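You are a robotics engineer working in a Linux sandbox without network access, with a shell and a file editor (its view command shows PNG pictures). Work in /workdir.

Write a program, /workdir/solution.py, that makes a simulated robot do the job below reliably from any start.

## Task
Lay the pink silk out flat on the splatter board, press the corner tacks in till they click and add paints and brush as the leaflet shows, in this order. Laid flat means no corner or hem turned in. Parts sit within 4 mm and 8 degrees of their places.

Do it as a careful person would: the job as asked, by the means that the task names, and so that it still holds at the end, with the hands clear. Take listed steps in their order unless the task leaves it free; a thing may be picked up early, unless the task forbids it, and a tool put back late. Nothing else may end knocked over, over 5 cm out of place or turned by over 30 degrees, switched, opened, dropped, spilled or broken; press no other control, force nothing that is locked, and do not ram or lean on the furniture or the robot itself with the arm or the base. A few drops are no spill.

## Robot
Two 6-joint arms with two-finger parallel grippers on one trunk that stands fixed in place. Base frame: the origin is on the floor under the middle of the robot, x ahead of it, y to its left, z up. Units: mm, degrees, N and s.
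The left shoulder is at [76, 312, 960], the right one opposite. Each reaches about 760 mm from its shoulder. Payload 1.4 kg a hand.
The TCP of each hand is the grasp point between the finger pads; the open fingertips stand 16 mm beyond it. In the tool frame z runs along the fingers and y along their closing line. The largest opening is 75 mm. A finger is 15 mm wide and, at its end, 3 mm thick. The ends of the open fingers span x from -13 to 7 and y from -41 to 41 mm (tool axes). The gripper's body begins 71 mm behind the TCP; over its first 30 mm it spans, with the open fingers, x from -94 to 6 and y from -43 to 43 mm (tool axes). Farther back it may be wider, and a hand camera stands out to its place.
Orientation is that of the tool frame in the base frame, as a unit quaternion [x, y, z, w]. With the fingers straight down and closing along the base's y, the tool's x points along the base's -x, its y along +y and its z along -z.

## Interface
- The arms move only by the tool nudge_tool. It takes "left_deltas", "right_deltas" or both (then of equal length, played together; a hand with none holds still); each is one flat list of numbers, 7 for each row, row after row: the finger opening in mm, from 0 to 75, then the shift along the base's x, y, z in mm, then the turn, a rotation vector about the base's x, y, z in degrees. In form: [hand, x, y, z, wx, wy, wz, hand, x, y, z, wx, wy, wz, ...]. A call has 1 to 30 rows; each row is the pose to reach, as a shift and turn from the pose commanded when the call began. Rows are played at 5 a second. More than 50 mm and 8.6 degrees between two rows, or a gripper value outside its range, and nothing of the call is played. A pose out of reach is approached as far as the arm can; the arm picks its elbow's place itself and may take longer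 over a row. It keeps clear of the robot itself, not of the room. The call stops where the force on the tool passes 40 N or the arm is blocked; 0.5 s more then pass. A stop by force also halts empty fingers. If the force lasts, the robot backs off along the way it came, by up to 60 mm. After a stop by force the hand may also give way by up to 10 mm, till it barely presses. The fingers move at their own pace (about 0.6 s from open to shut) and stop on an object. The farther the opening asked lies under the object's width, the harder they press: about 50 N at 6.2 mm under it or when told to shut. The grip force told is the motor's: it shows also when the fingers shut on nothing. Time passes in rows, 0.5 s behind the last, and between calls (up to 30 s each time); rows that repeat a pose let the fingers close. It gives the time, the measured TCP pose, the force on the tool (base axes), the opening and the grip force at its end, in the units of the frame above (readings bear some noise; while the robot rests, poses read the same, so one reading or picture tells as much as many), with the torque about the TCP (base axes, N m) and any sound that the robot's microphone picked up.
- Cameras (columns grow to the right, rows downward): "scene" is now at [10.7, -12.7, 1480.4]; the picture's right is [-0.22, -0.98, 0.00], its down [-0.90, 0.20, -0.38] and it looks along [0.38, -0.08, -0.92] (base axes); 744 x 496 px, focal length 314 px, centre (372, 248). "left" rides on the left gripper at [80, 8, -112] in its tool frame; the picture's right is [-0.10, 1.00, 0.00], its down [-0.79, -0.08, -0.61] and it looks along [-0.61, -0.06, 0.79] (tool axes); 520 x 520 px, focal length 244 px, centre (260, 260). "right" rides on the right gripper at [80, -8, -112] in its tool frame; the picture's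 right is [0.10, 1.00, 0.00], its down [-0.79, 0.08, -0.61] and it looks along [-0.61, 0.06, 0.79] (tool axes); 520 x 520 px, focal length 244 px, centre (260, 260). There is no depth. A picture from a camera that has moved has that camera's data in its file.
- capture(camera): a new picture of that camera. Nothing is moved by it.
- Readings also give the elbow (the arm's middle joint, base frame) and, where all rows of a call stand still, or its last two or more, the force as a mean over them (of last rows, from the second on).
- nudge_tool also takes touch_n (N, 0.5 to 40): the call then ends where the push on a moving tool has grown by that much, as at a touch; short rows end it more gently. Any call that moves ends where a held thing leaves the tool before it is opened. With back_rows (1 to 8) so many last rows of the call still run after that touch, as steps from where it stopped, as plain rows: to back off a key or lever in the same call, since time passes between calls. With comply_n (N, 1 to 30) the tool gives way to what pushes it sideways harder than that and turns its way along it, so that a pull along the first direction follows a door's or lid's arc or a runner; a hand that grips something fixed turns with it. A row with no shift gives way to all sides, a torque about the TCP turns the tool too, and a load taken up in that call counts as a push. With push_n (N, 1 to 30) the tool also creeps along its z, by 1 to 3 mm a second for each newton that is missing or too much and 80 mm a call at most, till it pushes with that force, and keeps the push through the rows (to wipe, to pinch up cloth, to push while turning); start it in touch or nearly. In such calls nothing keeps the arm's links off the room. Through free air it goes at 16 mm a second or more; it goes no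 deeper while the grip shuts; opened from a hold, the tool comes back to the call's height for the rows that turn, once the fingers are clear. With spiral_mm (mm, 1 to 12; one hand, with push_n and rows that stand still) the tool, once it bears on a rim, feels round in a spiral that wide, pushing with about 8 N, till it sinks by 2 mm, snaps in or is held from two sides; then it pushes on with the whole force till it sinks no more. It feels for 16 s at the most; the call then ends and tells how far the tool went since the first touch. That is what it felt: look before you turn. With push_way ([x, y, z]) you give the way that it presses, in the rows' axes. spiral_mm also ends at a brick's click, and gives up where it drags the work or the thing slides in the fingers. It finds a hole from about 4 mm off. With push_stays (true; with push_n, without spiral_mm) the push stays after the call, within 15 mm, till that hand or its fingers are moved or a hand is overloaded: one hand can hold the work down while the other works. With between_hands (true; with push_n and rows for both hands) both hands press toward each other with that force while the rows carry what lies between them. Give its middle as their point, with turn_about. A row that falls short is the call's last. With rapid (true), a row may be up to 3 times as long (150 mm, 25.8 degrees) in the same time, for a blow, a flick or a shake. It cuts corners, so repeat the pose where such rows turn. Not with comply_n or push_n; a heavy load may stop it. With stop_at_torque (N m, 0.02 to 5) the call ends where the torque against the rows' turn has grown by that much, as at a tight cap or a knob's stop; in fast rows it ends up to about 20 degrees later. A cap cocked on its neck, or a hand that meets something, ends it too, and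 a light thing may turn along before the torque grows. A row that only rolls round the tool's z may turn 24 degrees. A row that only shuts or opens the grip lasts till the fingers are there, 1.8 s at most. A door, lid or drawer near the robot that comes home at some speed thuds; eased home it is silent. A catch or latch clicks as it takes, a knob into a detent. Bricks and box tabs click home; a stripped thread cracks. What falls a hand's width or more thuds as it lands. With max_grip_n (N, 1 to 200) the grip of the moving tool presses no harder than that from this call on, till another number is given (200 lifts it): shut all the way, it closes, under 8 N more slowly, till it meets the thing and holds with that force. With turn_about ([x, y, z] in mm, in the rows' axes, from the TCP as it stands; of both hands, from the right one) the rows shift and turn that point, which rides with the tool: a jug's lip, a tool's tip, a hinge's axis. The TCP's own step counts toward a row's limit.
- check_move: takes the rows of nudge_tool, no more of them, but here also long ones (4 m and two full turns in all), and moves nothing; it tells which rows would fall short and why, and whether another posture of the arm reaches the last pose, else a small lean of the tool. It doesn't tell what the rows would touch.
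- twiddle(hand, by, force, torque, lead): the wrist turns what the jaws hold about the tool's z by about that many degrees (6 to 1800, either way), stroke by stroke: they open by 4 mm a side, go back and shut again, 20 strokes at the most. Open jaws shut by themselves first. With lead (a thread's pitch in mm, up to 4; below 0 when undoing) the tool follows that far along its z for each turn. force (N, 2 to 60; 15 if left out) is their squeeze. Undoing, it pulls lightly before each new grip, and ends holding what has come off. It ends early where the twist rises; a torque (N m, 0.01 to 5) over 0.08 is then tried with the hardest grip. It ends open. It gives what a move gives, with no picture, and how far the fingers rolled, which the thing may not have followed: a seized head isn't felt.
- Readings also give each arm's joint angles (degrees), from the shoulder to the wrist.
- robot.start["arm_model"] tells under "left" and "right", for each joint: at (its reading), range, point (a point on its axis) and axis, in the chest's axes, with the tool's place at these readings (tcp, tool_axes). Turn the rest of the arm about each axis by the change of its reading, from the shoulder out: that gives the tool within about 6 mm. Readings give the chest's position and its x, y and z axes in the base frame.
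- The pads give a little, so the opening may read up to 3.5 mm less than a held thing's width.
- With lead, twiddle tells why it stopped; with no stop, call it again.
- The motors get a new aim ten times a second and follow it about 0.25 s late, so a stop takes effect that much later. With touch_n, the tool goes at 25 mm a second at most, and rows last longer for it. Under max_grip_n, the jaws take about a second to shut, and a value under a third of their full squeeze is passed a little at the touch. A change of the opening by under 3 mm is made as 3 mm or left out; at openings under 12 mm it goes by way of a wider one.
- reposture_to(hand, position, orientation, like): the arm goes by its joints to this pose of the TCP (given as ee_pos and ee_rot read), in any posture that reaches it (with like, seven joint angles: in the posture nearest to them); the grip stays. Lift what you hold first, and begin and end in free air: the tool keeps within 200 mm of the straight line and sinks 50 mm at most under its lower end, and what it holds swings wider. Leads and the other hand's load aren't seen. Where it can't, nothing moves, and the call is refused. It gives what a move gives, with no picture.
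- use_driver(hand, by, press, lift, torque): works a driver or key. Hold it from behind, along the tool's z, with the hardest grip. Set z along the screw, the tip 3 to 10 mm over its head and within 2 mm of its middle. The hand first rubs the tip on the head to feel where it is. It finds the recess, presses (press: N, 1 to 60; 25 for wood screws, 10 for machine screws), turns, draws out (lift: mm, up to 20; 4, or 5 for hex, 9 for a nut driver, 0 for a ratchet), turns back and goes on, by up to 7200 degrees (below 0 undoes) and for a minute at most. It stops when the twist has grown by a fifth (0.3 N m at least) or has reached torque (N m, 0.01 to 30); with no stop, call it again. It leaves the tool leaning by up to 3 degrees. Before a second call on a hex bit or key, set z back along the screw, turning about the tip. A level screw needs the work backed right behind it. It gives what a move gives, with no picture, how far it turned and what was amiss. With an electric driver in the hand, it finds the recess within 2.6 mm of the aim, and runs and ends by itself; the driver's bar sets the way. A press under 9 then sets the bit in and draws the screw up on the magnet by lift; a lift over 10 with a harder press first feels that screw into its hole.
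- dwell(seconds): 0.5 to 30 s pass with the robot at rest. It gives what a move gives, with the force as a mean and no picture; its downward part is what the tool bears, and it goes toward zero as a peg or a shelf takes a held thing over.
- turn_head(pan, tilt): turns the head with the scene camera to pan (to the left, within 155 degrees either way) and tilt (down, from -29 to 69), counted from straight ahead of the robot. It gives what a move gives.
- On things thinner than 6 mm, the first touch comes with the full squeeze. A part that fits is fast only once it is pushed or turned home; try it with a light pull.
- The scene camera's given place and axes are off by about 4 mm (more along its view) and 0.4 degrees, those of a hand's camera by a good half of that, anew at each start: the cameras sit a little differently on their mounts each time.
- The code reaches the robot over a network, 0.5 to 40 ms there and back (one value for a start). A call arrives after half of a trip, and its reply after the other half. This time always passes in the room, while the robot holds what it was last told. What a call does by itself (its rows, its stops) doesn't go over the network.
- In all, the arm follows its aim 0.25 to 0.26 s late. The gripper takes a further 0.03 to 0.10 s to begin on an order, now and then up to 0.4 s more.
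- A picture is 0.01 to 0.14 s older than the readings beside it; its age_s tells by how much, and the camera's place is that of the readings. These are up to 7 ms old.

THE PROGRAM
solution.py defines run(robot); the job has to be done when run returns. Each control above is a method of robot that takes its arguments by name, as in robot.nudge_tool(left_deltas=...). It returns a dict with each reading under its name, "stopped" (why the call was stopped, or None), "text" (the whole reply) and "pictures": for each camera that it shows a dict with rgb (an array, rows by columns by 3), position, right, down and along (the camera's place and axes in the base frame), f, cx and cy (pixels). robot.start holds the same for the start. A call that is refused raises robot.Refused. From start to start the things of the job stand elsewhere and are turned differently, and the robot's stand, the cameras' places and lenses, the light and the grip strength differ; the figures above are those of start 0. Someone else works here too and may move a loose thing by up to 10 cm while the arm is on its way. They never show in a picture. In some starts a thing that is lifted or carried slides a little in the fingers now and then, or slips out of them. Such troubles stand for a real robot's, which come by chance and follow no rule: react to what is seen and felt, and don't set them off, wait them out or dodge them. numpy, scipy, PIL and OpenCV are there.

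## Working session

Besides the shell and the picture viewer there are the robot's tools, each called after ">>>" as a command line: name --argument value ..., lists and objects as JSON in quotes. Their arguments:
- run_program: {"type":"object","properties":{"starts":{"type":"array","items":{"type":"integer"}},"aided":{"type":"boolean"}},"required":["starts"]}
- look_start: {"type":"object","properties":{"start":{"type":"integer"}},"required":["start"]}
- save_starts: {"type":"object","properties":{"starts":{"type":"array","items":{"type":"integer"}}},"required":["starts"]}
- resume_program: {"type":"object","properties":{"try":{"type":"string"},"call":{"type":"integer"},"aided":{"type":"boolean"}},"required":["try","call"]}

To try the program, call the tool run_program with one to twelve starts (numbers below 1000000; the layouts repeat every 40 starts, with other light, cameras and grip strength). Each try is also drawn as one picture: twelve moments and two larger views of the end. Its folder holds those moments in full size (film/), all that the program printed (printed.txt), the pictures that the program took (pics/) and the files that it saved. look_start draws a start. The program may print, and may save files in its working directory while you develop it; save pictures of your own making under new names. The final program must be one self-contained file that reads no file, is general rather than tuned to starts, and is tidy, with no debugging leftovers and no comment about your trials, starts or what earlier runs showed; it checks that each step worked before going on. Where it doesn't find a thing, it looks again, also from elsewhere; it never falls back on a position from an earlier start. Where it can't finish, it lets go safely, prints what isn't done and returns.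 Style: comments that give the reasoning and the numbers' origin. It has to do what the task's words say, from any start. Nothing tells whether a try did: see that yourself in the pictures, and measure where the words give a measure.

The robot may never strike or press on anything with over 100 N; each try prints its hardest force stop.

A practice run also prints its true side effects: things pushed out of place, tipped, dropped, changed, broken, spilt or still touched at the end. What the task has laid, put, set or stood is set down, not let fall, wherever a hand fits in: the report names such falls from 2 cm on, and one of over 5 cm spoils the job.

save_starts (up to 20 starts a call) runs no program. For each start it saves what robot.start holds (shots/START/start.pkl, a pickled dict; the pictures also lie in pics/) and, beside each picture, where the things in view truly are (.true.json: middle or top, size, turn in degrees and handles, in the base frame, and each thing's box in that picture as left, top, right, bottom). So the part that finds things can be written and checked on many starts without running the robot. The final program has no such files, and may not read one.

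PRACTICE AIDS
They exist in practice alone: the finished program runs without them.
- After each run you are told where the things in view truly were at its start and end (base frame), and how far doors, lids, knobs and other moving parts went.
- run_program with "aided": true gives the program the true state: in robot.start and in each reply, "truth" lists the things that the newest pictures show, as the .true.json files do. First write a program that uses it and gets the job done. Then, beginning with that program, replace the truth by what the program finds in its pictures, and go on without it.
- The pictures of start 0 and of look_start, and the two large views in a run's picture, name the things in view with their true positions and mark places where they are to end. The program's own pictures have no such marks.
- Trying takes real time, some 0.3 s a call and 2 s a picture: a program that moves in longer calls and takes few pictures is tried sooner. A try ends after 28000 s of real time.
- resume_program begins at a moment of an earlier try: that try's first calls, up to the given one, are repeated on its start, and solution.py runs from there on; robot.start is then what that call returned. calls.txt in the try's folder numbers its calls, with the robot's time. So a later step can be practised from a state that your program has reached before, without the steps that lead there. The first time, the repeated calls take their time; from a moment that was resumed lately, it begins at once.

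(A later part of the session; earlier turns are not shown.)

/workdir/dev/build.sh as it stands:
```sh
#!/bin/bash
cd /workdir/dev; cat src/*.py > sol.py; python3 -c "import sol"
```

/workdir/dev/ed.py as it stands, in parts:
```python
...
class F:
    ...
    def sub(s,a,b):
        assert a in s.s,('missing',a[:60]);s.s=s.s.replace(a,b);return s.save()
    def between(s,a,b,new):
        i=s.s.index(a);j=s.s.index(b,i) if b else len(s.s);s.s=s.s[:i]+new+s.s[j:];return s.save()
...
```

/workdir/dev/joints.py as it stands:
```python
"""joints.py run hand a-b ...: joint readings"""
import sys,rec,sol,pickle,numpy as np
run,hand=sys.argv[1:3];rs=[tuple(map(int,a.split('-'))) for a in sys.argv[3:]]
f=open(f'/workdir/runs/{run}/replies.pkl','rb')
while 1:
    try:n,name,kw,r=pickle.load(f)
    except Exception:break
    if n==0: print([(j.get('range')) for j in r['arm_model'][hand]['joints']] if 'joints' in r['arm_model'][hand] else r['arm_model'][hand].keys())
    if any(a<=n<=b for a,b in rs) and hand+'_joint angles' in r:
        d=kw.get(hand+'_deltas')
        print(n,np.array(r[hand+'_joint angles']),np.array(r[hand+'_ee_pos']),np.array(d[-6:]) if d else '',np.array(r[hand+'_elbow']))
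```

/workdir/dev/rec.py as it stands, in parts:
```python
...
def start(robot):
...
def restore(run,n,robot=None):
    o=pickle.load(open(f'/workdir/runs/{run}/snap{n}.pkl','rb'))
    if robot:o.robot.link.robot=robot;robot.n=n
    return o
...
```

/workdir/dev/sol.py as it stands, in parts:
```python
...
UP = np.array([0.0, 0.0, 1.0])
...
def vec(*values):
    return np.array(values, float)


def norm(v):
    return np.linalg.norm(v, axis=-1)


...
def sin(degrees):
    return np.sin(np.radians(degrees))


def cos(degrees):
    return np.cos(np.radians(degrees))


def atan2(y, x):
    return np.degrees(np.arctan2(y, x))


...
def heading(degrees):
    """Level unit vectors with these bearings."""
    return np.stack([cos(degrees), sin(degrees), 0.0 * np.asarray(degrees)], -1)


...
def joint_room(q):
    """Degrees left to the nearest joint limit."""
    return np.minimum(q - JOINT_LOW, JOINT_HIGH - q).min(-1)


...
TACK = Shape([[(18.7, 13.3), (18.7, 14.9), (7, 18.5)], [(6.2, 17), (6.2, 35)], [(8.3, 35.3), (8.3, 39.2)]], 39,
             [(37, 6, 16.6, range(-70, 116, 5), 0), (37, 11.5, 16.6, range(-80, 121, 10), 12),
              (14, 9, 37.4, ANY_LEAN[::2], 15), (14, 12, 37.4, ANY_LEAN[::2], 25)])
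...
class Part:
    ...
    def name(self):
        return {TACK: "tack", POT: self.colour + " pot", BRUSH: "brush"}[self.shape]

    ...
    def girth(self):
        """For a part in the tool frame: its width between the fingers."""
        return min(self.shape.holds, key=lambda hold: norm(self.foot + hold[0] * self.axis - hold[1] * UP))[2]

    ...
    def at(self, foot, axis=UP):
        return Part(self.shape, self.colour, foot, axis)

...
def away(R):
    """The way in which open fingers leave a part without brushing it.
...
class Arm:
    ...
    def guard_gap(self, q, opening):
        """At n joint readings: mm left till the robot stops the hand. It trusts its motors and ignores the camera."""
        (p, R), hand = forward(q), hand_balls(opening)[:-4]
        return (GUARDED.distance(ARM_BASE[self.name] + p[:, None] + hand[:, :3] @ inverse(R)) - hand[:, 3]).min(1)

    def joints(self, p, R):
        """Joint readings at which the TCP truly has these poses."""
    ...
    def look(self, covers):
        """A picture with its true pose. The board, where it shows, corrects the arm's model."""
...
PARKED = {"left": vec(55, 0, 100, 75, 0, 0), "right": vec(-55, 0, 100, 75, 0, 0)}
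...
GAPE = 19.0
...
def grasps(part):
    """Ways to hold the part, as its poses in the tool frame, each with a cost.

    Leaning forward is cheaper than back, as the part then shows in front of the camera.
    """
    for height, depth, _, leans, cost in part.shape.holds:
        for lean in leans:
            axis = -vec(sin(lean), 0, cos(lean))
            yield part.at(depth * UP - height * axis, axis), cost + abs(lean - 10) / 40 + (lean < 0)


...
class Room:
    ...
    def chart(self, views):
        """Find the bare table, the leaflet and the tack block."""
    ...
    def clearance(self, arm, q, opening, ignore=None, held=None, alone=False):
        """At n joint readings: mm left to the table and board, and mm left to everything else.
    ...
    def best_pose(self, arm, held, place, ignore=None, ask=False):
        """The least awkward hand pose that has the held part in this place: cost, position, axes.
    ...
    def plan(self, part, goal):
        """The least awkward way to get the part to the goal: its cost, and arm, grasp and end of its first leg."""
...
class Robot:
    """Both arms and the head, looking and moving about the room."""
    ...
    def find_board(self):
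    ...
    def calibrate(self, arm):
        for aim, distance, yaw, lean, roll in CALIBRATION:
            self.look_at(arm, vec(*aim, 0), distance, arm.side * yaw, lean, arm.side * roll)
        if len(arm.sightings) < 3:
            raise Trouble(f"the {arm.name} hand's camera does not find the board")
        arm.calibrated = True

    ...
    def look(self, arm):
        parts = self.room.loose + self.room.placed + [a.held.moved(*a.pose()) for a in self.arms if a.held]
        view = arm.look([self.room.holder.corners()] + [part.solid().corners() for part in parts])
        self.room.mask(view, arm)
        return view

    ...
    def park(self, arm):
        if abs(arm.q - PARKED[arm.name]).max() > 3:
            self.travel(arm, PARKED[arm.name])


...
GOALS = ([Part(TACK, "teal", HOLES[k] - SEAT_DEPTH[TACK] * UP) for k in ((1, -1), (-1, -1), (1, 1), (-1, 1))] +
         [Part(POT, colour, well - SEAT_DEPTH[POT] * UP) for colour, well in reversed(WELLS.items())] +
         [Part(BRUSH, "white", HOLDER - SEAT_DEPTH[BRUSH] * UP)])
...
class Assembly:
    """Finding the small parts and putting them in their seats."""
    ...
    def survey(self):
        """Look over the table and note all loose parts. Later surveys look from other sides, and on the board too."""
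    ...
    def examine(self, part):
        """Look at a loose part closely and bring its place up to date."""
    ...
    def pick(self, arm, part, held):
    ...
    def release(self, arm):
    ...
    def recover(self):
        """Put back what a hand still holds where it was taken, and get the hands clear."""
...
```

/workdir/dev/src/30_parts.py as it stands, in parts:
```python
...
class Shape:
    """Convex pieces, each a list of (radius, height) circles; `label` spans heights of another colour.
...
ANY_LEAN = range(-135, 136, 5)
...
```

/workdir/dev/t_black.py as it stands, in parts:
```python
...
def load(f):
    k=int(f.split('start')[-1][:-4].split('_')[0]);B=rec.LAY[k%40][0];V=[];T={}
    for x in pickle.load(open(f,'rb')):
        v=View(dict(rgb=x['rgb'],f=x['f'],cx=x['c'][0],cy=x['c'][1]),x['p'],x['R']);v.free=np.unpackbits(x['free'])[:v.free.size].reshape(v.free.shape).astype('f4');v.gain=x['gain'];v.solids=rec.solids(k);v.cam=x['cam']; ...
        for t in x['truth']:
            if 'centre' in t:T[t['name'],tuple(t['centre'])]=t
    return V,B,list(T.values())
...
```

```bash
cd /workdir/dev && cat > t_35.py <<'EOF'
from t_black2 import *
np.set_printoptions(precision=1)
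def setup(run,n):
    a=rec.restore(run,n);room=a.room;V,B,T=load(f'surveys/{run}.pkl');room.chart(V)
    ax=sin(43)*heading(168)+cos(43)*UP;part=Part(TACK,'teal',vec(-166.2,243.9,-2.4)-19.5*ax,ax);room.loose=[part];room.placed=GOALS[:3]
    for arm in room.arms:arm.q=PARKED[arm.name]
    return a,room,part
def detail(room,arm,held,part):
    c,p,R=room.best_pose(arm,held,part,part)
    if c==np.inf:return
    q=arm.joints(p+away(R)*vec(0,25,50)[:,None],R[None]);o=held.girth+GAPE
    print(arm.name[0],held.girth,'depth %.1f'%(held.foot+(37 if held.girth<20 else 14)*held.axis)[2],'lean %.0f'%atan2(-held.axis[0],-held.axis[2]),'cost %.0f'%c,'z',R[:,2],'y',R[:,1],'room %.1f'%joint_room(q).min(),'gaps',np.min(room.clearance(arm,q,o,part,alone=True),1),'guard %.1f'%arm.guard_gap(q,o).min(),q[0].round())
if __name__=='__main__':
  for run,n in (('044_start515',265),):
    a,room,part=setup(run,n)
    for g in (19,10):
      sol.GAPE=GAPE=g;print(g)
      for arm in room.arms:
        for held,c in grasps(part):detail(room,arm,held,part)
EOF
python3 t_35.py; ls ../runs/034_start115/*.pkl ../runs/031_start75/*.pkl; python3 joints.py 044_start515 right 474-483
```

```text
19
l 37.4 depth 12.0 lean -55 cost 149 z [-0.2 -0.2 -0.9] y [-0.   1.  -0.2] room 19.3 gaps [-2.5  4.2] guard 4.2 [-15.  21. 146.  24. -16.  16.]
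r 37.4 depth 12.0 lean -45 cost 194 z [-0.  0. -1.] y [0.2 1.  0. ] room -1.4 gaps [-1.5 -1. ] guard 3.8 [ 68.  75.  34.  75.   3. -80.]
10
r 16.6 depth 11.5 lean -80 cost 164 z [-0.5  0.3 -0.8] y [0.3 0.9 0.1] room 15.3 gaps [ 6.4 -2.3] guard -2.3 [ 60.  74.  47.  64.  39. -76.]
r 37.4 depth 12.0 lean -55 cost 152 z [-0.2  0.2 -1. ] y [0.3 0.9 0.1] room 27.3 gaps [-2.6  4.4] guard 4.4 [ 65.  64.  59.  54.  14. -84.]
r 37.4 depth 12.0 lean -45 cost 218 z [-0.  0. -1.] y [0.2 1.  0. ] room -1.4 gaps [-2.1 -1. ] guard 4.7 [ 68.  75.  34.  75.   3. -80.]
../runs/031_start75/replies.pkl
../runs/031_start75/snap173.pkl
../runs/031_start75/views.pkl
../runs/034_start115/replies.pkl
../runs/034_start115/snap399.pkl
../runs/034_start115/views.pkl
dict_keys(['at', 'range', 'point', 'axis', 'slides', 'tcp', 'tool_axes'])
474 [68.2 64.8  0.  49.  66.3 86.4 83.1] [196.2 185.6 790.8] [ 1.1  3.4  7.4  0.4 -0.2 -0.6] [ 156.1  -60.  1071.9]
476 [67.9 66.3  0.  51.4 62.6 86.3 83.4] [197.6 184.  768.1] [  2.2  -5.2 -38.4  -1.5   0.9  -0.6] [ 157.8  -57.  1066.1]
477 [67.9 66.8  0.  50.5 63.2 86.3 83. ] [197.4 184.2 768.1] [ 1.7  2.2  1.5  0.3 -0.3  0.7] [ 159.   -56.9 1064. ]
478 [67.9 67.2  0.  49.8 63.7 86.1 83.3] [197.4 184.9 768. ] [ 1.8  3.6 -0.3  0.7 -0.3 -0.6] [ 159.   -55.9 1062. ]
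479 [67.9 66.8  0.  50.3 63.3 86.1 83.2] [197.9 185.3 768.6] [ 2.3  3.5 11.9  1.5 -0.9  0.5] [ 159.1  -57.  1064. ]
480 [68.  66.9  0.  50.2 63.2 86.2 83. ] [197.1 185.4 768.5] [-1.7  0.2 -4.2 -0.2 -0.1  0.3] [ 158.1  -56.2 1064. ]
481 [68.1 66.8  0.  50.3 64.  85.8 83. ] [194.2 182.7 769.1] [0. 0. 0. 0. 0. 0.] [ 158.1  -56.2 1064. ]
482 [68.2 66.7  0.  50.5 64.  85.8 83. ] [192.7 182.8 769.3] [-3.7 -2.8  0.6 -0.7  0.7  0.2] [ 156.8  -56.1 1064. ]
483 [68.3 66.7  0.  50.5 63.1 86.  83. ] [194.4 186.  768.8] [0. 0. 0. 0. 0. 0.] [ 156.8  -56.1 1064. ]
```

```bash
cd /workdir/dev && python3 - <<'EOF'
from ed import F
F('30').sub('''    The fingers always close across the axis. Each hold gives the height at which they do, how far past the TCP
    that point sits, the width there, the angles that they may make with the axis, and how poor a hold it is.''','''    The fingers always close across the axis. Each hold gives the height at which they do, that point's place in
    the tool frame, the width there, the angles that they may make with the axis, and how poor a hold it is.''')
F('30').between('# The very ends of the fingers hold','TACK_TILTS','''# The very ends of the fingers, or their corners, hold less well, but get at a part that lies low or hemmed in.
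TACK = Shape([[(18.7, 13.3), (18.7, 14.9), (7, 18.5)], [(6.2, 17), (6.2, 35)], [(8.3, 35.3), (8.3, 39.2)]], 39,
             [(37, (0, 0, 6), 16.6, range(-70, 116, 5), 0), (37, (0, 0, 11.5), 16.6, range(-80, 121, 10), 12),
              (14, (0, 0, 9), 37.4, ANY_LEAN[::2], 15), (14, (0, 0, 12), 37.4, ANY_LEAN[::2], 25),
              (14, (-4, 0, 12), 37.4, range(-70, -30, 5), 30)])
''')
EOF
grep -n "TACK_TILTS =" -B8 -A10 src/30_parts.py; cat ed.py
```

```text
18-
19-ANY_LEAN = range(-135, 136, 5)
20-# A tack is held by its head, at angles that keep its disc off the fingers; by the disc only to set it up.
21-# The very ends of the fingers, or their corners, hold less well, but get at a part that lies low or hemmed in.
22-TACK = Shape([[(18.7, 13.3), (18.7, 14.9), (7, 18.5)], [(6.2, 17), (6.2, 35)], [(8.3, 35.3), (8.3, 39.2)]], 39,
23-             [(37, (0, 0, 6), 16.6, range(-70, 116, 5), 0), (37, (0, 0, 11.5), 16.6, range(-80, 121, 10), 12),
24-              (14, (0, 0, 9), 37.4, ANY_LEAN[::2], 15), (14, (0, 0, 12), 37.4, ANY_LEAN[::2], 25),
25-              (14, (-4, 0, 12), 37.4, range(-70, -30, 5), 30)])
26:TACK_TILTS = (35, 113)
27-# Taken by its very lid, a far pot lets the hand lean out farthest before the camera meets the table.
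28-POT = Shape([[(17.5, 0.5), (18, 40)]], 40,
29-            [(29, 4, 36, ANY_LEAN, 0), (31, 11, 36, ANY_LEAN, 0.7), (35, 11, 36, (58, 60, 62, 64), 3)], label=(5, 27))
30-# The brush is held between the notches of its rest, at angles that keep its ends off the palm.
31-BRUSH = Shape([[(5, 0), (6, 2), (6, 112), (4.7, 136)]], 162,
32-              [(height, 12, 12, [lean for lean in ANY_LEAN if abs(lean) > 40], 0) for height in (60, 75, 90)],
33-              label=(108, 140))
34-
35-
36-class Part:
"""tiny edit helpers: F('40').sub(a,b).between(a,b,new).save()"""
import glob
class F:
    def __init__(s,k):s.p=glob.glob(f'/workdir/dev/src/{k}*.py')[0];s.s=open(s.p).read()
    def sub(s,a,b):
        assert a in s.s,('missing',a[:60]);s.s=s.s.replace(a,b);return s.save()
    def between(s,a,b,new):
        i=s.s.index(a);j=s.s.index(b,i) if b else len(s.s);s.s=s.s[:i]+new+s.s[j:];return s.save()
    def save(s):open(s.p,'w').write(s.s);return s
```

```bash
cd /workdir/dev && python3 - <<'EOF'
from ed import F
F('30').sub('''            [(29, 4, 36, ANY_LEAN, 0), (31, 11, 36, ANY_LEAN, 0.7), (35, 11, 36, (58, 60, 62, 64), 3)], label=(5, 27))''','''            [(29, (0, 0, 4), 36, ANY_LEAN, 0), (31, (0, 0, 11), 36, ANY_LEAN, 0.7),
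             (35, (0, 0, 11), 36, (58, 60, 62, 64), 3)], label=(5, 27))''')
F('30').sub('''[(height, 12, 12, [lean for lean in ANY_LEAN if abs(lean) > 40], 0) for height in (60, 75, 90)],''','''[(height, (0, 0, 12), 12, [lean for lean in ANY_LEAN if abs(lean) > 40], 0) for height in (60, 75, 90)],''')
F('30').sub('- hold[1] * UP))[2]','- hold[1]))[2]')
F('50').sub('for height, depth, _, leans, cost in part.shape.holds','for height, spot, _, leans, cost in part.shape.holds').sub('part.at(depth * UP - height * axis, axis)','part.at(spot - height * axis, axis)')
EOF
./build.sh; python3 - <<'EOF'
from t_35 import *
a,room,part=setup('044_start515',265)
TACK.holds=TACK.holds+[(37,(3,0,11.5),16.6,range(-85,-60,5),0),(14,(-6,0,11),37.4,range(-80,-30,5),0)]
for run,n in (('044_start515',265),('034_start115',399),('031_start75',173)):
  a,room,part=setup(run,n);print(run)
  for arm in room.arms:
    for h in TACK.holds:
      for lean in h[3]:
        axis=-vec(sin(lean),0,cos(lean));held=part.at(h[1]-h[0]*axis,axis)
        if room.best_pose(arm,held,part,part)[0]<np.inf:print(h[1],end=' ');detail(room,arm,held,part)
EOF
```

```text
044_start515
(0, 0, 12) l 37.4 depth 12.0 lean -55 cost 149 z [-0.2 -0.2 -0.9] y [-0.   1.  -0.2] room 19.3 gaps [-2.5  4.2] guard 4.2 [-15.  21. 146.  24. -16.  16.]
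(-4, 0, 12) l 37.4 depth 12.0 lean -65 cost 146 z [-0.4  0.1 -0.9] y [0.2 1.  0. ] room 32.6 gaps [-1.8 -0.4] guard -0.4 [-28.  31. 132.  39.  -5.  16.]
(-4, 0, 12) l 37.4 depth 12.0 lean -60 cost 133 z [-0.3 -0.1 -0.9] y [ 0.1  1.  -0.1] room 25.5 gaps [-1.7  0.3] guard 0.3 [-22.  25. 140.  31. -11.  15.]
(-4, 0, 12) l 37.4 depth 12.0 lean -55 cost 118 z [-0.2 -0.1 -1. ] y [ 0.1  1.  -0.1] room 20.8 gaps [-0.5 -1.1] guard -1.1 [-23.  20. 144.  26. -10.  17.]
(-4, 0, 12) l 37.4 depth 12.0 lean -50 cost 169 z [-0.1 -0.2 -1. ] y [-0.   1.  -0.2] room 13.7 gaps [-0.8 -2.4] guard -2.4 [-16.  15. 151.  18. -15.  18.]
(3, 0, 11.5) l 16.6 depth 11.5 lean -80 cost 164 z [-0.6 -0.4 -0.7] y [-0.2  0.9 -0.3] room 27.1 gaps [ 8.3 -2.3] guard -2.3 [ -7.  43. 127.  48. -26.   3.]
(-6, 0, 11) l 37.4 depth 11.0 lean -75 cost 147 z [-0.5 -0.2 -0.8] y [-0.   1.  -0.2] room 31.8 gaps [-1.8 -0.9] guard 7.1 [-14.  40. 128.  44. -19.   8.]
(-6, 0, 11) l 37.4 depth 11.0 lean -70 cost 93 z [-0.5 -0.2 -0.9] y [-0.   1.  -0.2] room 32.2 gaps [-1.1  3.7] guard 5.2 [-14.  35. 133.  38. -19.  10.]
(-6, 0, 11) l 37.4 depth 11.0 lean -65 cost 96 z [-0.4 -0.2 -0.9] y [-0.   1.  -0.2] room 27.4 gaps [-1.1  3. ] guard 3.0 [-14.  30. 138.  33. -18.  12.]
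(-6, 0, 11) l 37.4 depth 11.0 lean -60 cost 106 z [-0.3 -0.2 -0.9] y [-0.   1.  -0.2] room 22.6 gaps [-1.1  0.8] guard 0.8 [-15.  25. 142.  28. -17.  14.]
(-6, 0, 11) l 37.4 depth 11.0 lean -55 cost 127 z [-0.2 -0.2 -0.9] y [-0.   1.  -0.2] room 17.9 gaps [-1.  -1.3] guard -1.3 [-16.  20. 147.  23. -16.  16.]
(0, 0, 12) r 37.4 depth 12.0 lean -45 cost 194 z [-0.  0. -1.] y [0.2 1.  0. ] room -1.4 gaps [-1.5 -1. ] guard 3.8 [ 68.  75.  34.  75.   3. -80.]
(-4, 0, 12) r 37.4 depth 12.0 lean -60 cost 151 z [-0.2  0.2 -0.9] y [0.3 0.9 0.1] room 26.2 gaps [-2.4  1.9] guard 1.9 [ 64.  66.  58.  55.  19. -82.]
(-4, 0, 12) r 37.4 depth 12.0 lean -55 cost 106 z [-0.2  0.2 -1. ] y [0.3 0.9 0.1] room 27.5 gaps [-0.8 -0.6] guard -0.6 [ 65.  64.  60.  54.  14. -84.]
(-4, 0, 12) r 37.4 depth 12.0 lean -45 cost 162 z [-0.  0. -1.] y [0.2 1.  0. ] room 0.2 gaps [ 2.2 -0.9] guard 0.0 [ 69.  75.  35.  74.   3. -80.]
(3, 0, 11.5) r 16.6 depth 11.5 lean -85 cost 128 z [-0.6  0.3 -0.7] y [0.3 0.9 0.1] room 9.3 gaps [-1.  -0.1] guard -0.1 [ 59.  79.  40.  68.  44. -73.]
(3, 0, 11.5) r 16.6 depth 11.5 lean -80 cost 134 z [-0.5  0.3 -0.8] y [0.3 0.9 0.1] room 14.9 gaps [ 4.  -1.5] guard -1.5 [ 59.  75.  46.  64.  39. -76.]
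(3, 0, 11.5) r 16.6 depth 11.5 lean -75 cost 188 z [-0.5  0.3 -0.8] y [0.3 0.9 0.1] room 18.8 gaps [ 6.1 -2.9] guard -2.9 [ 61.  71.  51.  61.  35. -78.]
(-6, 0, 11) r 37.4 depth 11.0 lean -70 cost 169 z [-0.4  0.3 -0.9] y [0.3 0.9 0.1] room 22.1 gaps [-2.9  3.2] guard 3.2 [ 61.  70.  52.  59.  30. -79.]
(-6, 0, 11) r 37.4 depth 11.0 lean -65 cost 105 z [-0.3  0.2 -0.9] y [0.3 0.9 0.1] room 24.6 gaps [-1.3  1.7] guard 1.7 [ 62.  68.  56.  56.  25. -81.]
(-6, 0, 11) r 37.4 depth 11.0 lean -60 cost 88 z [-0.2  0.2 -0.9] y [0.3 0.9 0.1] room 26.5 gaps [-0.3 -0. ] guard -0.0 [ 64.  66.  58.  55.  19. -83.]
(-6, 0, 11) r 37.4 depth 11.0 lean -55 cost 177 z [-0.2  0.2 -1. ] y [0.3 0.9 0.1] room 27.7 gaps [ 0.8 -2.6] guard -2.6 [ 65.  64.  60.  54.  14. -84.]
(-6, 0, 11) r 37.4 depth 11.0 lean -45 cost 219 z [-0.  0. -1.] y [0.2 1.  0. ] room 1.3 gaps [ 4.  -2.5] guard -1.9 [ 69.  75.  35.  74.   3. -81.]
034_start115
(0, 0, 12) l 37.4 depth 12.0 lean -55 cost 147 z [-0.2 -0.2 -0.9] y [-0.   1.  -0.2] room 19.5 gaps [-2.4  4.2] guard 4.2 [-15.  21. 146.  24. -16.  16.]
(-4, 0, 12) l 37.4 depth 12.0 lean -65 cost 144 z [-0.4  0.1 -0.9] y [0.2 1.  0. ] room 32.8 gaps [-1.8 -0.1] guard -0.1 [-28.  31. 132.  39.  -5.  16.]
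(-4, 0, 12) l 37.4 depth 12.0 lean -60 cost 132 z [-0.3 -0.1 -0.9] y [ 0.1  1.  -0.1] room 25.6 gaps [-1.6  0.2] guard 0.2 [-22.  25. 139.  31. -11.  15.]
(-4, 0, 12) l 37.4 depth 12.0 lean -55 cost 119 z [-0.2 -0.1 -1. ] y [ 0.1  1.  -0.1] room 20.9 gaps [-0.4 -1.1] guard -1.1 [-22.  20. 144.  26. -10.  17.]
(-4, 0, 12) l 37.4 depth 12.0 lean -50 cost 178 z [-0.1 -0.2 -1. ] y [-0.   1.  -0.2] room 13.8 gaps [-0.8 -2.6] guard -2.6 [-16.  15. 151.  19. -15.  18.]
(3, 0, 11.5) l 16.6 depth 11.5 lean -80 cost 147 z [-0.6 -0.4 -0.7] y [-0.2  0.9 -0.3] room 26.9 gaps [ 8.4 -1.9] guard -1.9 [ -7.  43. 127.  49. -26.   3.]
(3, 0, 11.5) l 16.6 depth 11.5 lean -75 cost 189 z [-0.5 -0.4 -0.8] y [-0.2  0.9 -0.3] room 31.2 gaps [10. -3.] guard -3.0 [ -7.  38. 132.  44. -26.   5.]
(-6, 0, 11) l 37.4 depth 11.0 lean -75 cost 144 z [-0.5 -0.2 -0.8] y [-0.   1.  -0.2] room 31.6 gaps [-1.8 -0.9] guard 7.0 [-14.  40. 128.  44. -20.   8.]
(-6, 0, 11) l 37.4 depth 11.0 lean -70 cost 92 z [-0.5 -0.2 -0.9] y [-0.   1.  -0.2] room 32.3 gaps [-1.1  3.6] guard 5.6 [-14.  35. 133.  39. -19.  10.]
(-6, 0, 11) l 37.4 depth 11.0 lean -65 cost 95 z [-0.4 -0.2 -0.9] y [-0.   1.  -0.2] room 27.5 gaps [-1.1  3.4] guard 3.4 [-14.  30. 137.  34. -18.  12.]
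(-6, 0, 11) l 37.4 depth 11.0 lean -60 cost 102 z [-0.3 -0.2 -0.9] y [-0.   1.  -0.2] room 22.8 gaps [-1.1  1.2] guard 1.2 [-15.  25. 142.  28. -17.  14.]
(-6, 0, 11) l 37.4 depth 11.0 lean -55 cost 131 z [-0.2 -0.2 -0.9] y [-0.   1.  -0.2] room 18.0 gaps [-1.  -1.4] guard -1.4 [-15.  20. 147.  23. -16.  16.]
(0, 0, 9) r 37.4 depth 9.0 lean -45 cost 184 z [-0.  0. -1.] y [0.2 1.  0. ] room 1.3 gaps [-1.7  0.1] guard 3.8 [ 68.  75.  35.  74.   3. -80.]
(0, 0, 12) r 37.4 depth 12.0 lean -45 cost 163 z [-0.  0. -1.] y [0.2 1.  0. ] room 0.1 gaps [-1.4  3.1] guard 3.6 [ 68.  75.  35.  74.   3. -80.]
(-4, 0, 12) r 37.4 depth 12.0 lean -60 cost 147 z [-0.2  0.2 -0.9] y [0.3 0.9 0.1] room 26.5 gaps [-2.3  1.8] guard 1.8 [ 64.  65.  58.  55.  19. -82.]
(-4, 0, 12) r 37.4 depth 12.0 lean -55 cost 107 z [-0.2  0.2 -1. ] y [0.3 0.9 0.1] room 27.7 gaps [-0.7 -0.8] guard -0.8 [ 65.  64.  60.  54.  14. -84.]
(-4, 0, 12) r 37.4 depth 12.0 lean -45 cost 123 z [-0.  0. -1.] y [0.2 1.  0. ] room 1.5 gaps [ 2.3 -0.1] guard -0.1 [ 69.  74.  35.  74.   3. -80.]
(3, 0, 11.5) r 16.6 depth 11.5 lean -85 cost 124 z [-0.6  0.3 -0.7] y [0.3 0.9 0.1] room 9.9 gaps [-1.  -0.3] guard -0.3 [ 59.  79.  41.  67.  44. -73.]
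(3, 0, 11.5) r 16.6 depth 11.5 lean -80 cost 142 z [-0.5  0.3 -0.8] y [0.3 0.9 0.1] room 15.3 gaps [ 4.1 -1.7] guard -1.7 [ 59.  74.  47.  63.  40. -76.]
(-6, 0, 11) r 37.4 depth 11.0 lean -70 cost 168 z [-0.4  0.3 -0.9] y [0.3 0.9 0.1] room 22.4 gaps [-2.9  3.1] guard 3.1 [ 61.  70.  53.  58.  30. -79.]
(-6, 0, 11) r 37.4 depth 11.0 lean -65 cost 101 z [-0.3  0.2 -0.9] y [0.3 0.9 0.1] room 24.9 gaps [-1.2  1.8] guard 1.8 [ 62.  68.  56.  56.  25. -81.]
(-6, 0, 11) r 37.4 depth 11.0 lean -60 cost 84 z [-0.2  0.2 -0.9] y [0.3 0.9 0.1] room 26.8 gaps [-0.3 -0.2] guard -0.2 [ 64.  65.  58.  55.  19. -82.]
(-6, 0, 11) r 37.4 depth 11.0 lean -55 cost 184 z [-0.2  0.2 -1. ] y [0.3 0.9 0.1] room 28.0 gaps [ 1.  -2.8] guard -2.8 [ 65.  64.  60.  54.  14. -84.]
(-6, 0, 11) r 37.4 depth 11.0 lean -45 cost 195 z [-0.  0. -1.] y [0.2 1.  0. ] room 2.4 gaps [ 4.1 -2.1] guard -2.1 [ 69.  74.  36.  74.   3. -80.]
031_start75
(0, 0, 12) l 37.4 depth 12.0 lean -55 cost 148 z [-0.2 -0.2 -0.9] y [-0.   1.  -0.2] room 19.6 gaps [-2.5  4.3] guard 4.3 [-15.  21. 145.  24. -16.  16.]
(-4, 0, 12) l 37.4 depth 12.0 lean -65 cost 145 z [-0.4  0.1 -0.9] y [0.2 1.  0. ] room 32.9 gaps [-1.8 -0.2] guard -0.2 [-28.  31. 132.  39.  -5.  16.]
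(-4, 0, 12) l 37.4 depth 12.0 lean -60 cost 135 z [-0.3 -0.1 -0.9] y [ 0.1  1.  -0.1] room 25.8 gaps [-1.6  0.2] guard 0.2 [-22.  25. 139.  31. -11.  16.]
(-4, 0, 12) l 37.4 depth 12.0 lean -55 cost 119 z [-0.2 -0.1 -1. ] y [ 0.1  1.  -0.1] room 21.1 gaps [-0.5 -1.1] guard -1.1 [-23.  21. 144.  27. -10.  17.]
(-4, 0, 12) l 37.4 depth 12.0 lean -50 cost 175 z [-0.1 -0.2 -1. ] y [-0.   1.  -0.2] room 13.9 gaps [-0.8 -2.5] guard -2.5 [-16.  16. 151.  19. -15.  18.]
(3, 0, 11.5) l 16.6 depth 11.5 lean -80 cost 149 z [-0.6 -0.4 -0.7] y [-0.2  0.9 -0.3] room 26.7 gaps [ 8.3 -2. ] guard -2.0 [ -7.  43. 127.  49. -26.   3.]
(-6, 0, 11) l 37.4 depth 11.0 lean -75 cost 145 z [-0.5 -0.2 -0.8] y [-0.   1.  -0.2] room 31.4 gaps [-1.8  0. ] guard 7.0 [-14.  40. 128.  44. -20.   8.]
(-6, 0, 11) l 37.4 depth 11.0 lean -70 cost 89 z [-0.5 -0.2 -0.9] y [-0.   1.  -0.2] room 32.5 gaps [-1.   5.5] guard 5.5 [-14.  35. 133.  39. -19.  10.]
(-6, 0, 11) l 37.4 depth 11.0 lean -65 cost 93 z [-0.4 -0.2 -0.9] y [-0.   1.  -0.2] room 27.7 gaps [-1.1  3.3] guard 3.3 [-14.  30. 137.  34. -18.  12.]
(-6, 0, 11) l 37.4 depth 11.0 lean -60 cost 101 z [-0.3 -0.2 -0.9] y [-0.   1.  -0.2] room 22.9 gaps [-1.1  1.1] guard 1.1 [-15.  25. 142.  28. -17.  14.]
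(-6, 0, 11) l 37.4 depth 11.0 lean -55 cost 127 z [-0.2 -0.2 -0.9] y [-0.   1.  -0.2] room 18.2 gaps [-0.9 -1.3] guard -1.3 [-16.  20. 147.  23. -16.  16.]
(0, 0, 12) r 37.4 depth 12.0 lean -45 cost 251 z [-0.  0. -1.] y [0.2 1.  0. ] room -2.7 gaps [-1.1 -0.6] guard 3.1 [ 69.  75.  33.  75.   3. -80.]
(-4, 0, 12) r 37.4 depth 12.0 lean -60 cost 142 z [-0.2  0.2 -0.9] y [0.3 0.9 0.1] room 26.0 gaps [-2.1  1.2] guard 1.2 [ 64.  66.  58.  55.  19. -82.]
(-4, 0, 12) r 37.4 depth 12.0 lean -55 cost 128 z [-0.2  0.2 -1. ] y [0.3 0.9 0.1] room 27.2 gaps [-0.5 -1.3] guard -1.3 [ 65.  64.  59.  54.  14. -84.]
(-4, 0, 12) r 37.4 depth 12.0 lean -45 cost 169 z [-0.  0. -1.] y [0.2 1.  0. ] room -0.9 gaps [ 2.5 -0.6] guard -0.6 [ 69.  75.  34.  75.   3. -80.]
(3, 0, 11.5) r 16.6 depth 11.5 lean -85 cost 132 z [-0.6  0.3 -0.7] y [0.3 0.9 0.1] room 9.2 gaps [-1.  -1.1] guard -1.1 [ 59.  79.  40.  68.  44. -73.]
(3, 0, 11.5) r 16.6 depth 11.5 lean -80 cost 173 z [-0.5  0.3 -0.8] y [0.3 0.9 0.1] room 14.7 gaps [ 4.3 -2.5] guard -2.5 [ 60.  75.  46.  64.  39. -75.]
(-6, 0, 11) r 37.4 depth 11.0 lean -70 cost 168 z [-0.4  0.3 -0.9] y [0.3 0.9 0.1] room 21.9 gaps [-2.9  2.6] guard 2.6 [ 61.  70.  52.  59.  29. -79.]
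(-6, 0, 11) r 37.4 depth 11.0 lean -65 cost 96 z [-0.3  0.2 -0.9] y [0.3 0.9 0.1] room 24.4 gaps [-1.   1.4] guard 1.4 [ 63.  68.  55.  57.  24. -81.]
(-6, 0, 11) r 37.4 depth 11.0 lean -60 cost 104 z [-0.2  0.2 -0.9] y [0.3 0.9 0.1] room 26.3 gaps [-0.1 -0.8] guard -0.8 [ 64.  66.  58.  55.  19. -82.]
(-6, 0, 11) r 37.4 depth 11.0 lean -45 cost 227 z [-0.  0. -1.] y [0.2 1.  0. ] room 0.2 gaps [ 4.3 -2.6] guard -2.6 [ 69.  75.  35.  74.   3. -80.]
```

```bash
cd /workdir/dev && python3 - <<'EOF'
from ed import F
F('30').sub('(14, (-4, 0, 12), 37.4, range(-70, -30, 5), 30)','(14, (-6, 0, 12.5), 37.4, range(-75, -45, 5), 30)')
EOF
./build.sh; cat > stub_35.py <<'EOF'
import sys,traceback; sys.path.insert(0,'/workdir/dev')
import rec,sol
from sol import *
def run(robot):
    robot=rec.start(robot)
    try:
        r=Robot(robot);r.find_board()
        for arm in r.arms: r.calibrate(arm);r.park(arm)
        a=Assembly(r);a.survey();room=r.room;sol.log('snap',a)
        part=min(room.loose,key=lambda p:norm(p.centre-(-166,244,0)))
        for _ in range(2):
          try:
            a.examine(part)
            cost,arm,held,place=room.plan(part,GOALS[3])
            sol.log('plan',cost,arm.name,atan2(-held.axis[0],-held.axis[2]),held.foot+14*held.axis,place.centre,place.axis)
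            room.tried.append((arm,held,part.centre))
            a.pick(arm,part,held);a.place(arm,place);a.release(arm);r.look(arm);sol.log('end',place);break
          except Trouble as t:sol.log('TROUBLE',t);a.recover()
    except Exception: sol.log(traceback.format_exc()[-700:])
EOF
cp stub_35.py ../solution.py
```

```text
(no output)
```

>>> run_program --starts '[515,35,75,115,155,195]' --aided true

```text
start 515: the program ran to its end; ended at 133 s after 82 calls; force stops 0; side effects: none; picture: runs/045_start515/film.png
truly, at the start (base frame, mm): pink silk middle [313.0, -341.0, 757.0], its own corners [[339.0, -279.0, 740.0], [352.0, -409.0, 740.0], [243.0, -441.0, 740.0], [247.0, -228.0, 742.0]], 43% lying open; splatter board top [350.0, -40.0, 760.0], turned -90.0 degrees; red paint pot middle [375.0, 296.0, 760.0], turned 99.0 degrees; blue paint pot middle [524.0, 359.0, 760.0], turned -112.0 degrees; black paint pot middle [180.0, 433.0, 760.0], turned 143.0 degrees; yellow paint pot middle [461.0, 272.0, 760.0], turned -41.0 degrees; white splatter brush middle [432.0, 416.0, 754.0], turned -95.0 degrees; silk tack middle [332.0, 221.0, 759.0], turned -142.0 degrees; silk tack middle [335.0, 365.0, 759.0], turned 1.0 degrees; silk tack middle [184.0, 204.0, 758.0], turned -93.0 degrees; silk tack middle [258.0, 429.0, 759.0], turned -44.0 degrees; tack block middle [240.0, 305.0, 749.0], turned -90.0 degrees; brush rest middle [426.0, 417.0, 747.0], turned -95.0 degrees
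truly, at the end (base frame, mm): pink silk middle [313.0, -341.0, 757.0], its own corners [[339.0, -279.0, 740.0], [352.0, -409.0, 740.0], [243.0, -441.0, 740.0], [247.0, -228.0, 742.0]], 43% lying open; red paint pot middle [375.0, 296.0, 760.0], turned 99.0 degrees; blue paint pot middle [524.0, 359.0, 760.0], turned -112.0 degrees; black paint pot middle [180.0, 433.0, 760.0], turned 143.0 degrees; yellow paint pot middle [461.0, 272.0, 760.0], turned -41.0 degrees; white splatter brush middle [432.0, 416.0, 754.0], turned -95.0 degrees; silk tack middle [335.0, 365.0, 759.0], turned 1.0 degrees; silk tack middle [318.0, 453.0, 756.0], turned -32.0 degrees; silk tack middle [258.0, 429.0, 759.0], turned -44.0 degrees; tack block middle [240.0, 305.0, 749.0], turned -90.0 degrees; brush rest middle [426.0, 417.0, 747.0], turned -95.0 degrees

start 35: the program ran to its end; ended at 128 s after 80 calls; force stops 0; side effects: none; picture: runs/045_start35/film.png
truly, at the start (base frame, mm): pink silk middle [313.0, -341.0, 757.0], its own corners [[339.0, -279.0, 740.0], [352.0, -409.0, 740.0], [243.0, -441.0, 740.0], [247.0, -228.0, 742.0]], 43% lying open; splatter board top [350.0, -40.0, 760.0], turned -90.0 degrees; red paint pot middle [375.0, 296.0, 760.0], turned 99.0 degrees; blue paint pot middle [524.0, 359.0, 760.0], turned -112.0 degrees; black paint pot middle [180.0, 433.0, 760.0], turned 143.0 degrees; yellow paint pot middle [461.0, 272.0, 760.0], turned -41.0 degrees; white splatter brush middle [432.0, 416.0, 754.0], turned -95.0 degrees; silk tack middle [332.0, 221.0, 759.0], turned -142.0 degrees; silk tack middle [335.0, 365.0, 759.0], turned 1.0 degrees; silk tack middle [184.0, 204.0, 758.0], turned -93.0 degrees; silk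 tack middle [258.0, 429.0, 759.0], turned -44.0 degrees; tack block middle [240.0, 305.0, 749.0], turned -90.0 degrees; brush rest middle [426.0, 417.0, 747.0], turned -95.0 degrees
truly, at the end (base frame, mm): pink silk middle [313.0, -341.0, 757.0], its own corners [[339.0, -279.0, 740.0], [352.0, -409.0, 740.0], [243.0, -441.0, 740.0], [247.0, -228.0, 742.0]], 43% lying open; red paint pot middle [375.0, 296.0, 760.0], turned 99.0 degrees; blue paint pot middle [524.0, 359.0, 760.0], turned -112.0 degrees; black paint pot middle [180.0, 433.0, 760.0], turned 143.0 degrees; yellow paint pot middle [461.0, 272.0, 760.0], turned -41.0 degrees; white splatter brush middle [432.0, 416.0, 754.0], turned -95.0 degrees; silk tack middle [335.0, 365.0, 759.0], turned 1.0 degrees; silk tack middle [319.0, 454.0, 756.0], turned -31.0 degrees; silk tack middle [258.0, 429.0, 759.0], turned -44.0 degrees; tack block middle [240.0, 305.0, 749.0], turned -90.0 degrees; brush rest middle [426.0, 417.0, 747.0], turned -95.0 degrees

start 75: the program ran to its end; ended at 132 s after 81 calls; force stops 0; side effects: none; picture: runs/045_start75/film.png
truly, at the start (base frame, mm): pink silk middle [313.0, -341.0, 757.0], its own corners [[339.0, -279.0, 740.0], [352.0, -409.0, 740.0], [243.0, -441.0, 740.0], [247.0, -228.0, 742.0]], 43% lying open; splatter board top [350.0, -40.0, 760.0], turned -90.0 degrees; red paint pot middle [375.0, 296.0, 760.0], turned 99.0 degrees; blue paint pot middle [524.0, 359.0, 760.0], turned -112.0 degrees; black paint pot middle [180.0, 433.0, 760.0], turned 143.0 degrees; yellow paint pot middle [461.0, 272.0, 760.0], turned -41.0 degrees; white splatter brush middle [432.0, 416.0, 754.0], turned -95.0 degrees; silk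 tack middle [332.0, 221.0, 759.0], turned -142.0 degrees; silk tack middle [335.0, 365.0, 759.0], turned 1.0 degrees; silk tack middle [184.0, 204.0, 758.0], turned -93.0 degrees; silk tack middle [258.0, 429.0, 759.0], turned -44.0 degrees; tack block middle [240.0, 305.0, 749.0], turned -90.0 degrees; brush rest middle [426.0, 417.0, 747.0], turned -95.0 degrees
truly, at the end (base frame, mm): pink silk middle [313.0, -341.0, 757.0], its own corners [[339.0, -279.0, 740.0], [352.0, -409.0, 740.0], [243.0, -441.0, 740.0], [247.0, -228.0, 742.0]], 43% lying open; red paint pot middle [375.0, 296.0, 760.0], turned 99.0 degrees; blue paint pot middle [524.0, 359.0, 760.0], turned -112.0 degrees; yellow paint pot middle [461.0, 272.0, 760.0], turned -41.0 degrees; white splatter brush middle [432.0, 416.0, 754.0], turned -95.0 degrees; silk tack middle [332.0, 221.0, 759.0], turned -142.0 degrees; silk tack middle [335.0, 365.0, 759.0], turned 1.0 degrees; silk tack middle [440.0, 347.0, 737.0], turned -24.0 degrees; silk tack middle [258.0, 429.0, 759.0], turned -44.0 degrees; brush rest middle [426.0, 417.0, 747.0], turned -95.0 degrees; tack block middle [240.0, 305.0, 749.0], turned -90.0 degrees; splatter board leaflet middle [702.0, 76.0, 873.0], turned -96.0 degrees

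start 115: the program ran to its end; ended at 143 s after 81 calls; force stops 0; side effects: none; picture: runs/045_start115/film.png
truly, at the start (base frame, mm): pink silk middle [313.0, -341.0, 757.0], its own corners [[339.0, -279.0, 740.0], [352.0, -409.0, 740.0], [243.0, -441.0, 740.0], [247.0, -228.0, 742.0]], 43% lying open; splatter board top [350.0, -40.0, 760.0], turned -90.0 degrees; red paint pot middle [375.0, 296.0, 760.0], turned 99.0 degrees; blue paint pot middle [524.0, 359.0, 760.0], turned -112.0 degrees; black paint pot middle [180.0, 433.0, 760.0], turned 143.0 degrees; yellow paint pot middle [461.0, 272.0, 760.0], turned -41.0 degrees; white splatter brush middle [432.0, 416.0, 754.0], turned -95.0 degrees; silk tack middle [332.0, 221.0, 759.0], turned -142.0 degrees; silk tack middle [335.0, 365.0, 759.0], turned 1.0 degrees; silk tack middle [184.0, 204.0, 758.0], turned -93.0 degrees; silk tack middle [258.0, 429.0, 759.0], turned -44.0 degrees; tack block middle [240.0, 305.0, 749.0], turned -90.0 degrees; brush rest middle [426.0, 417.0, 747.0], turned -95.0 degrees
truly, at the end (base frame, mm): pink silk middle [313.0, -341.0, 757.0], its own corners [[339.0, -279.0, 740.0], [352.0, -409.0, 740.0], [243.0, -441.0, 740.0], [247.0, -228.0, 742.0]], 43% lying open; splatter board top [350.0, -40.0, 760.0], turned -90.0 degrees; red paint pot middle [375.0, 296.0, 760.0], turned 99.0 degrees; blue paint pot middle [524.0, 359.0, 760.0], turned -112.0 degrees; black paint pot middle [180.0, 433.0, 760.0], turned 143.0 degrees; yellow paint pot middle [461.0, 272.0, 760.0], turned -41.0 degrees; white splatter brush middle [432.0, 416.0, 754.0], turned -95.0 degrees; silk tack middle [406.0, 252.0, 756.0], turned -139.0 degrees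; silk tack middle [335.0, 365.0, 759.0], turned 1.0 degrees; silk tack middle [160.0, 195.0, 756.0], turned -91.0 degrees; silk tack middle [258.0, 429.0, 759.0], turned -44.0 degrees; tack block middle [240.0, 305.0, 749.0], turned -90.0 degrees; brush rest middle [426.0, 417.0, 747.0], turned -95.0 degrees; splatter board leaflet middle [702.0, 76.0, 873.0], turned -96.0 degrees

start 155: the program ran to its end; ended at 135 s after 85 calls; force stops 0; side effects: none; picture: runs/045_start155/film.png
truly, at the start (base frame, mm): pink silk middle [313.0, -341.0, 757.0], its own corners [[339.0, -279.0, 740.0], [352.0, -409.0, 740.0], [243.0, -441.0, 740.0], [247.0, -228.0, 742.0]], 43% lying open; splatter board top [350.0, -40.0, 760.0], turned -90.0 degrees; red paint pot middle [375.0, 296.0, 760.0], turned 99.0 degrees; blue paint pot middle [524.0, 359.0, 760.0], turned -112.0 degrees; black paint pot middle [180.0, 433.0, 760.0], turned 143.0 degrees; yellow paint pot middle [461.0, 272.0, 760.0], turned -41.0 degrees; white splatter brush middle [432.0, 416.0, 754.0], turned -95.0 degrees; silk tack middle [332.0, 221.0, 759.0], turned -142.0 degrees; silk tack middle [335.0, 365.0, 759.0], turned 1.0 degrees; silk tack middle [184.0, 204.0, 758.0], turned -93.0 degrees; silk tack middle [258.0, 429.0, 759.0], turned -44.0 degrees; tack block middle [240.0, 305.0, 749.0], turned -90.0 degrees; brush rest middle [426.0, 417.0, 747.0], turned -95.0 degrees
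truly, at the end (base frame, mm): pink silk middle [313.0, -341.0, 757.0], its own corners [[339.0, -279.0, 740.0], [352.0, -409.0, 740.0], [243.0, -441.0, 740.0], [247.0, -228.0, 742.0]], 43% lying open; red paint pot middle [375.0, 296.0, 760.0], turned 99.0 degrees; blue paint pot middle [524.0, 359.0, 760.0], turned -112.0 degrees; black paint pot middle [180.0, 433.0, 760.0], turned 143.0 degrees; yellow paint pot middle [461.0, 272.0, 760.0], turned -41.0 degrees; white splatter brush middle [432.0, 416.0, 754.0], turned -95.0 degrees; silk tack middle [335.0, 365.0, 759.0], turned 1.0 degrees; silk tack middle [317.0, 456.0, 756.0], turned -34.0 degrees; silk tack middle [258.0, 429.0, 759.0], turned -44.0 degrees; tack block middle [240.0, 305.0, 749.0], turned -90.0 degrees; brush rest middle [426.0, 417.0, 747.0], turned -95.0 degrees

start 195: the program ran to its end; ended at 133 s after 81 calls; force stops 0; side effects: none; picture: runs/045_start195/film.png
truly, at the start (base frame, mm): pink silk middle [313.0, -341.0, 757.0], its own corners [[339.0, -279.0, 740.0], [352.0, -409.0, 740.0], [243.0, -441.0, 740.0], [247.0, -228.0, 742.0]], 43% lying open; splatter board top [350.0, -40.0, 760.0], turned -90.0 degrees; red paint pot middle [375.0, 296.0, 760.0], turned 99.0 degrees; blue paint pot middle [524.0, 359.0, 760.0], turned -112.0 degrees; black paint pot middle [180.0, 433.0, 760.0], turned 143.0 degrees; yellow paint pot middle [461.0, 272.0, 760.0], turned -41.0 degrees; white splatter brush middle [432.0, 416.0, 754.0], turned -95.0 degrees; silk tack middle [332.0, 221.0, 759.0], turned -142.0 degrees; silk tack middle [335.0, 365.0, 759.0], turned 1.0 degrees; silk tack middle [184.0, 204.0, 758.0], turned -93.0 degrees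; silk tack middle [258.0, 429.0, 759.0], turned -44.0 degrees; tack block middle [240.0, 305.0, 749.0], turned -90.0 degrees; brush rest middle [426.0, 417.0, 747.0], turned -95.0 degrees
truly, at the end (base frame, mm): pink silk middle [313.0, -341.0, 757.0], its own corners [[339.0, -279.0, 740.0], [352.0, -409.0, 740.0], [243.0, -441.0, 740.0], [247.0, -228.0, 742.0]], 43% lying open; red paint pot middle [375.0, 296.0, 760.0], turned 99.0 degrees; blue paint pot middle [524.0, 359.0, 760.0], turned -112.0 degrees; black paint pot middle [180.0, 433.0, 760.0], turned 143.0 degrees; yellow paint pot middle [461.0, 272.0, 760.0], turned -41.0 degrees; white splatter brush middle [432.0, 416.0, 754.0], turned -95.0 degrees; silk tack middle [335.0, 365.0, 759.0], turned 1.0 degrees; silk tack middle [319.0, 455.0, 756.0], turned -35.0 degrees; silk tack middle [258.0, 429.0, 759.0], turned -44.0 degrees; tack block middle [240.0, 305.0, 749.0], turned -90.0 degrees; brush rest middle [426.0, 417.0, 747.0], turned -95.0 degrees
```

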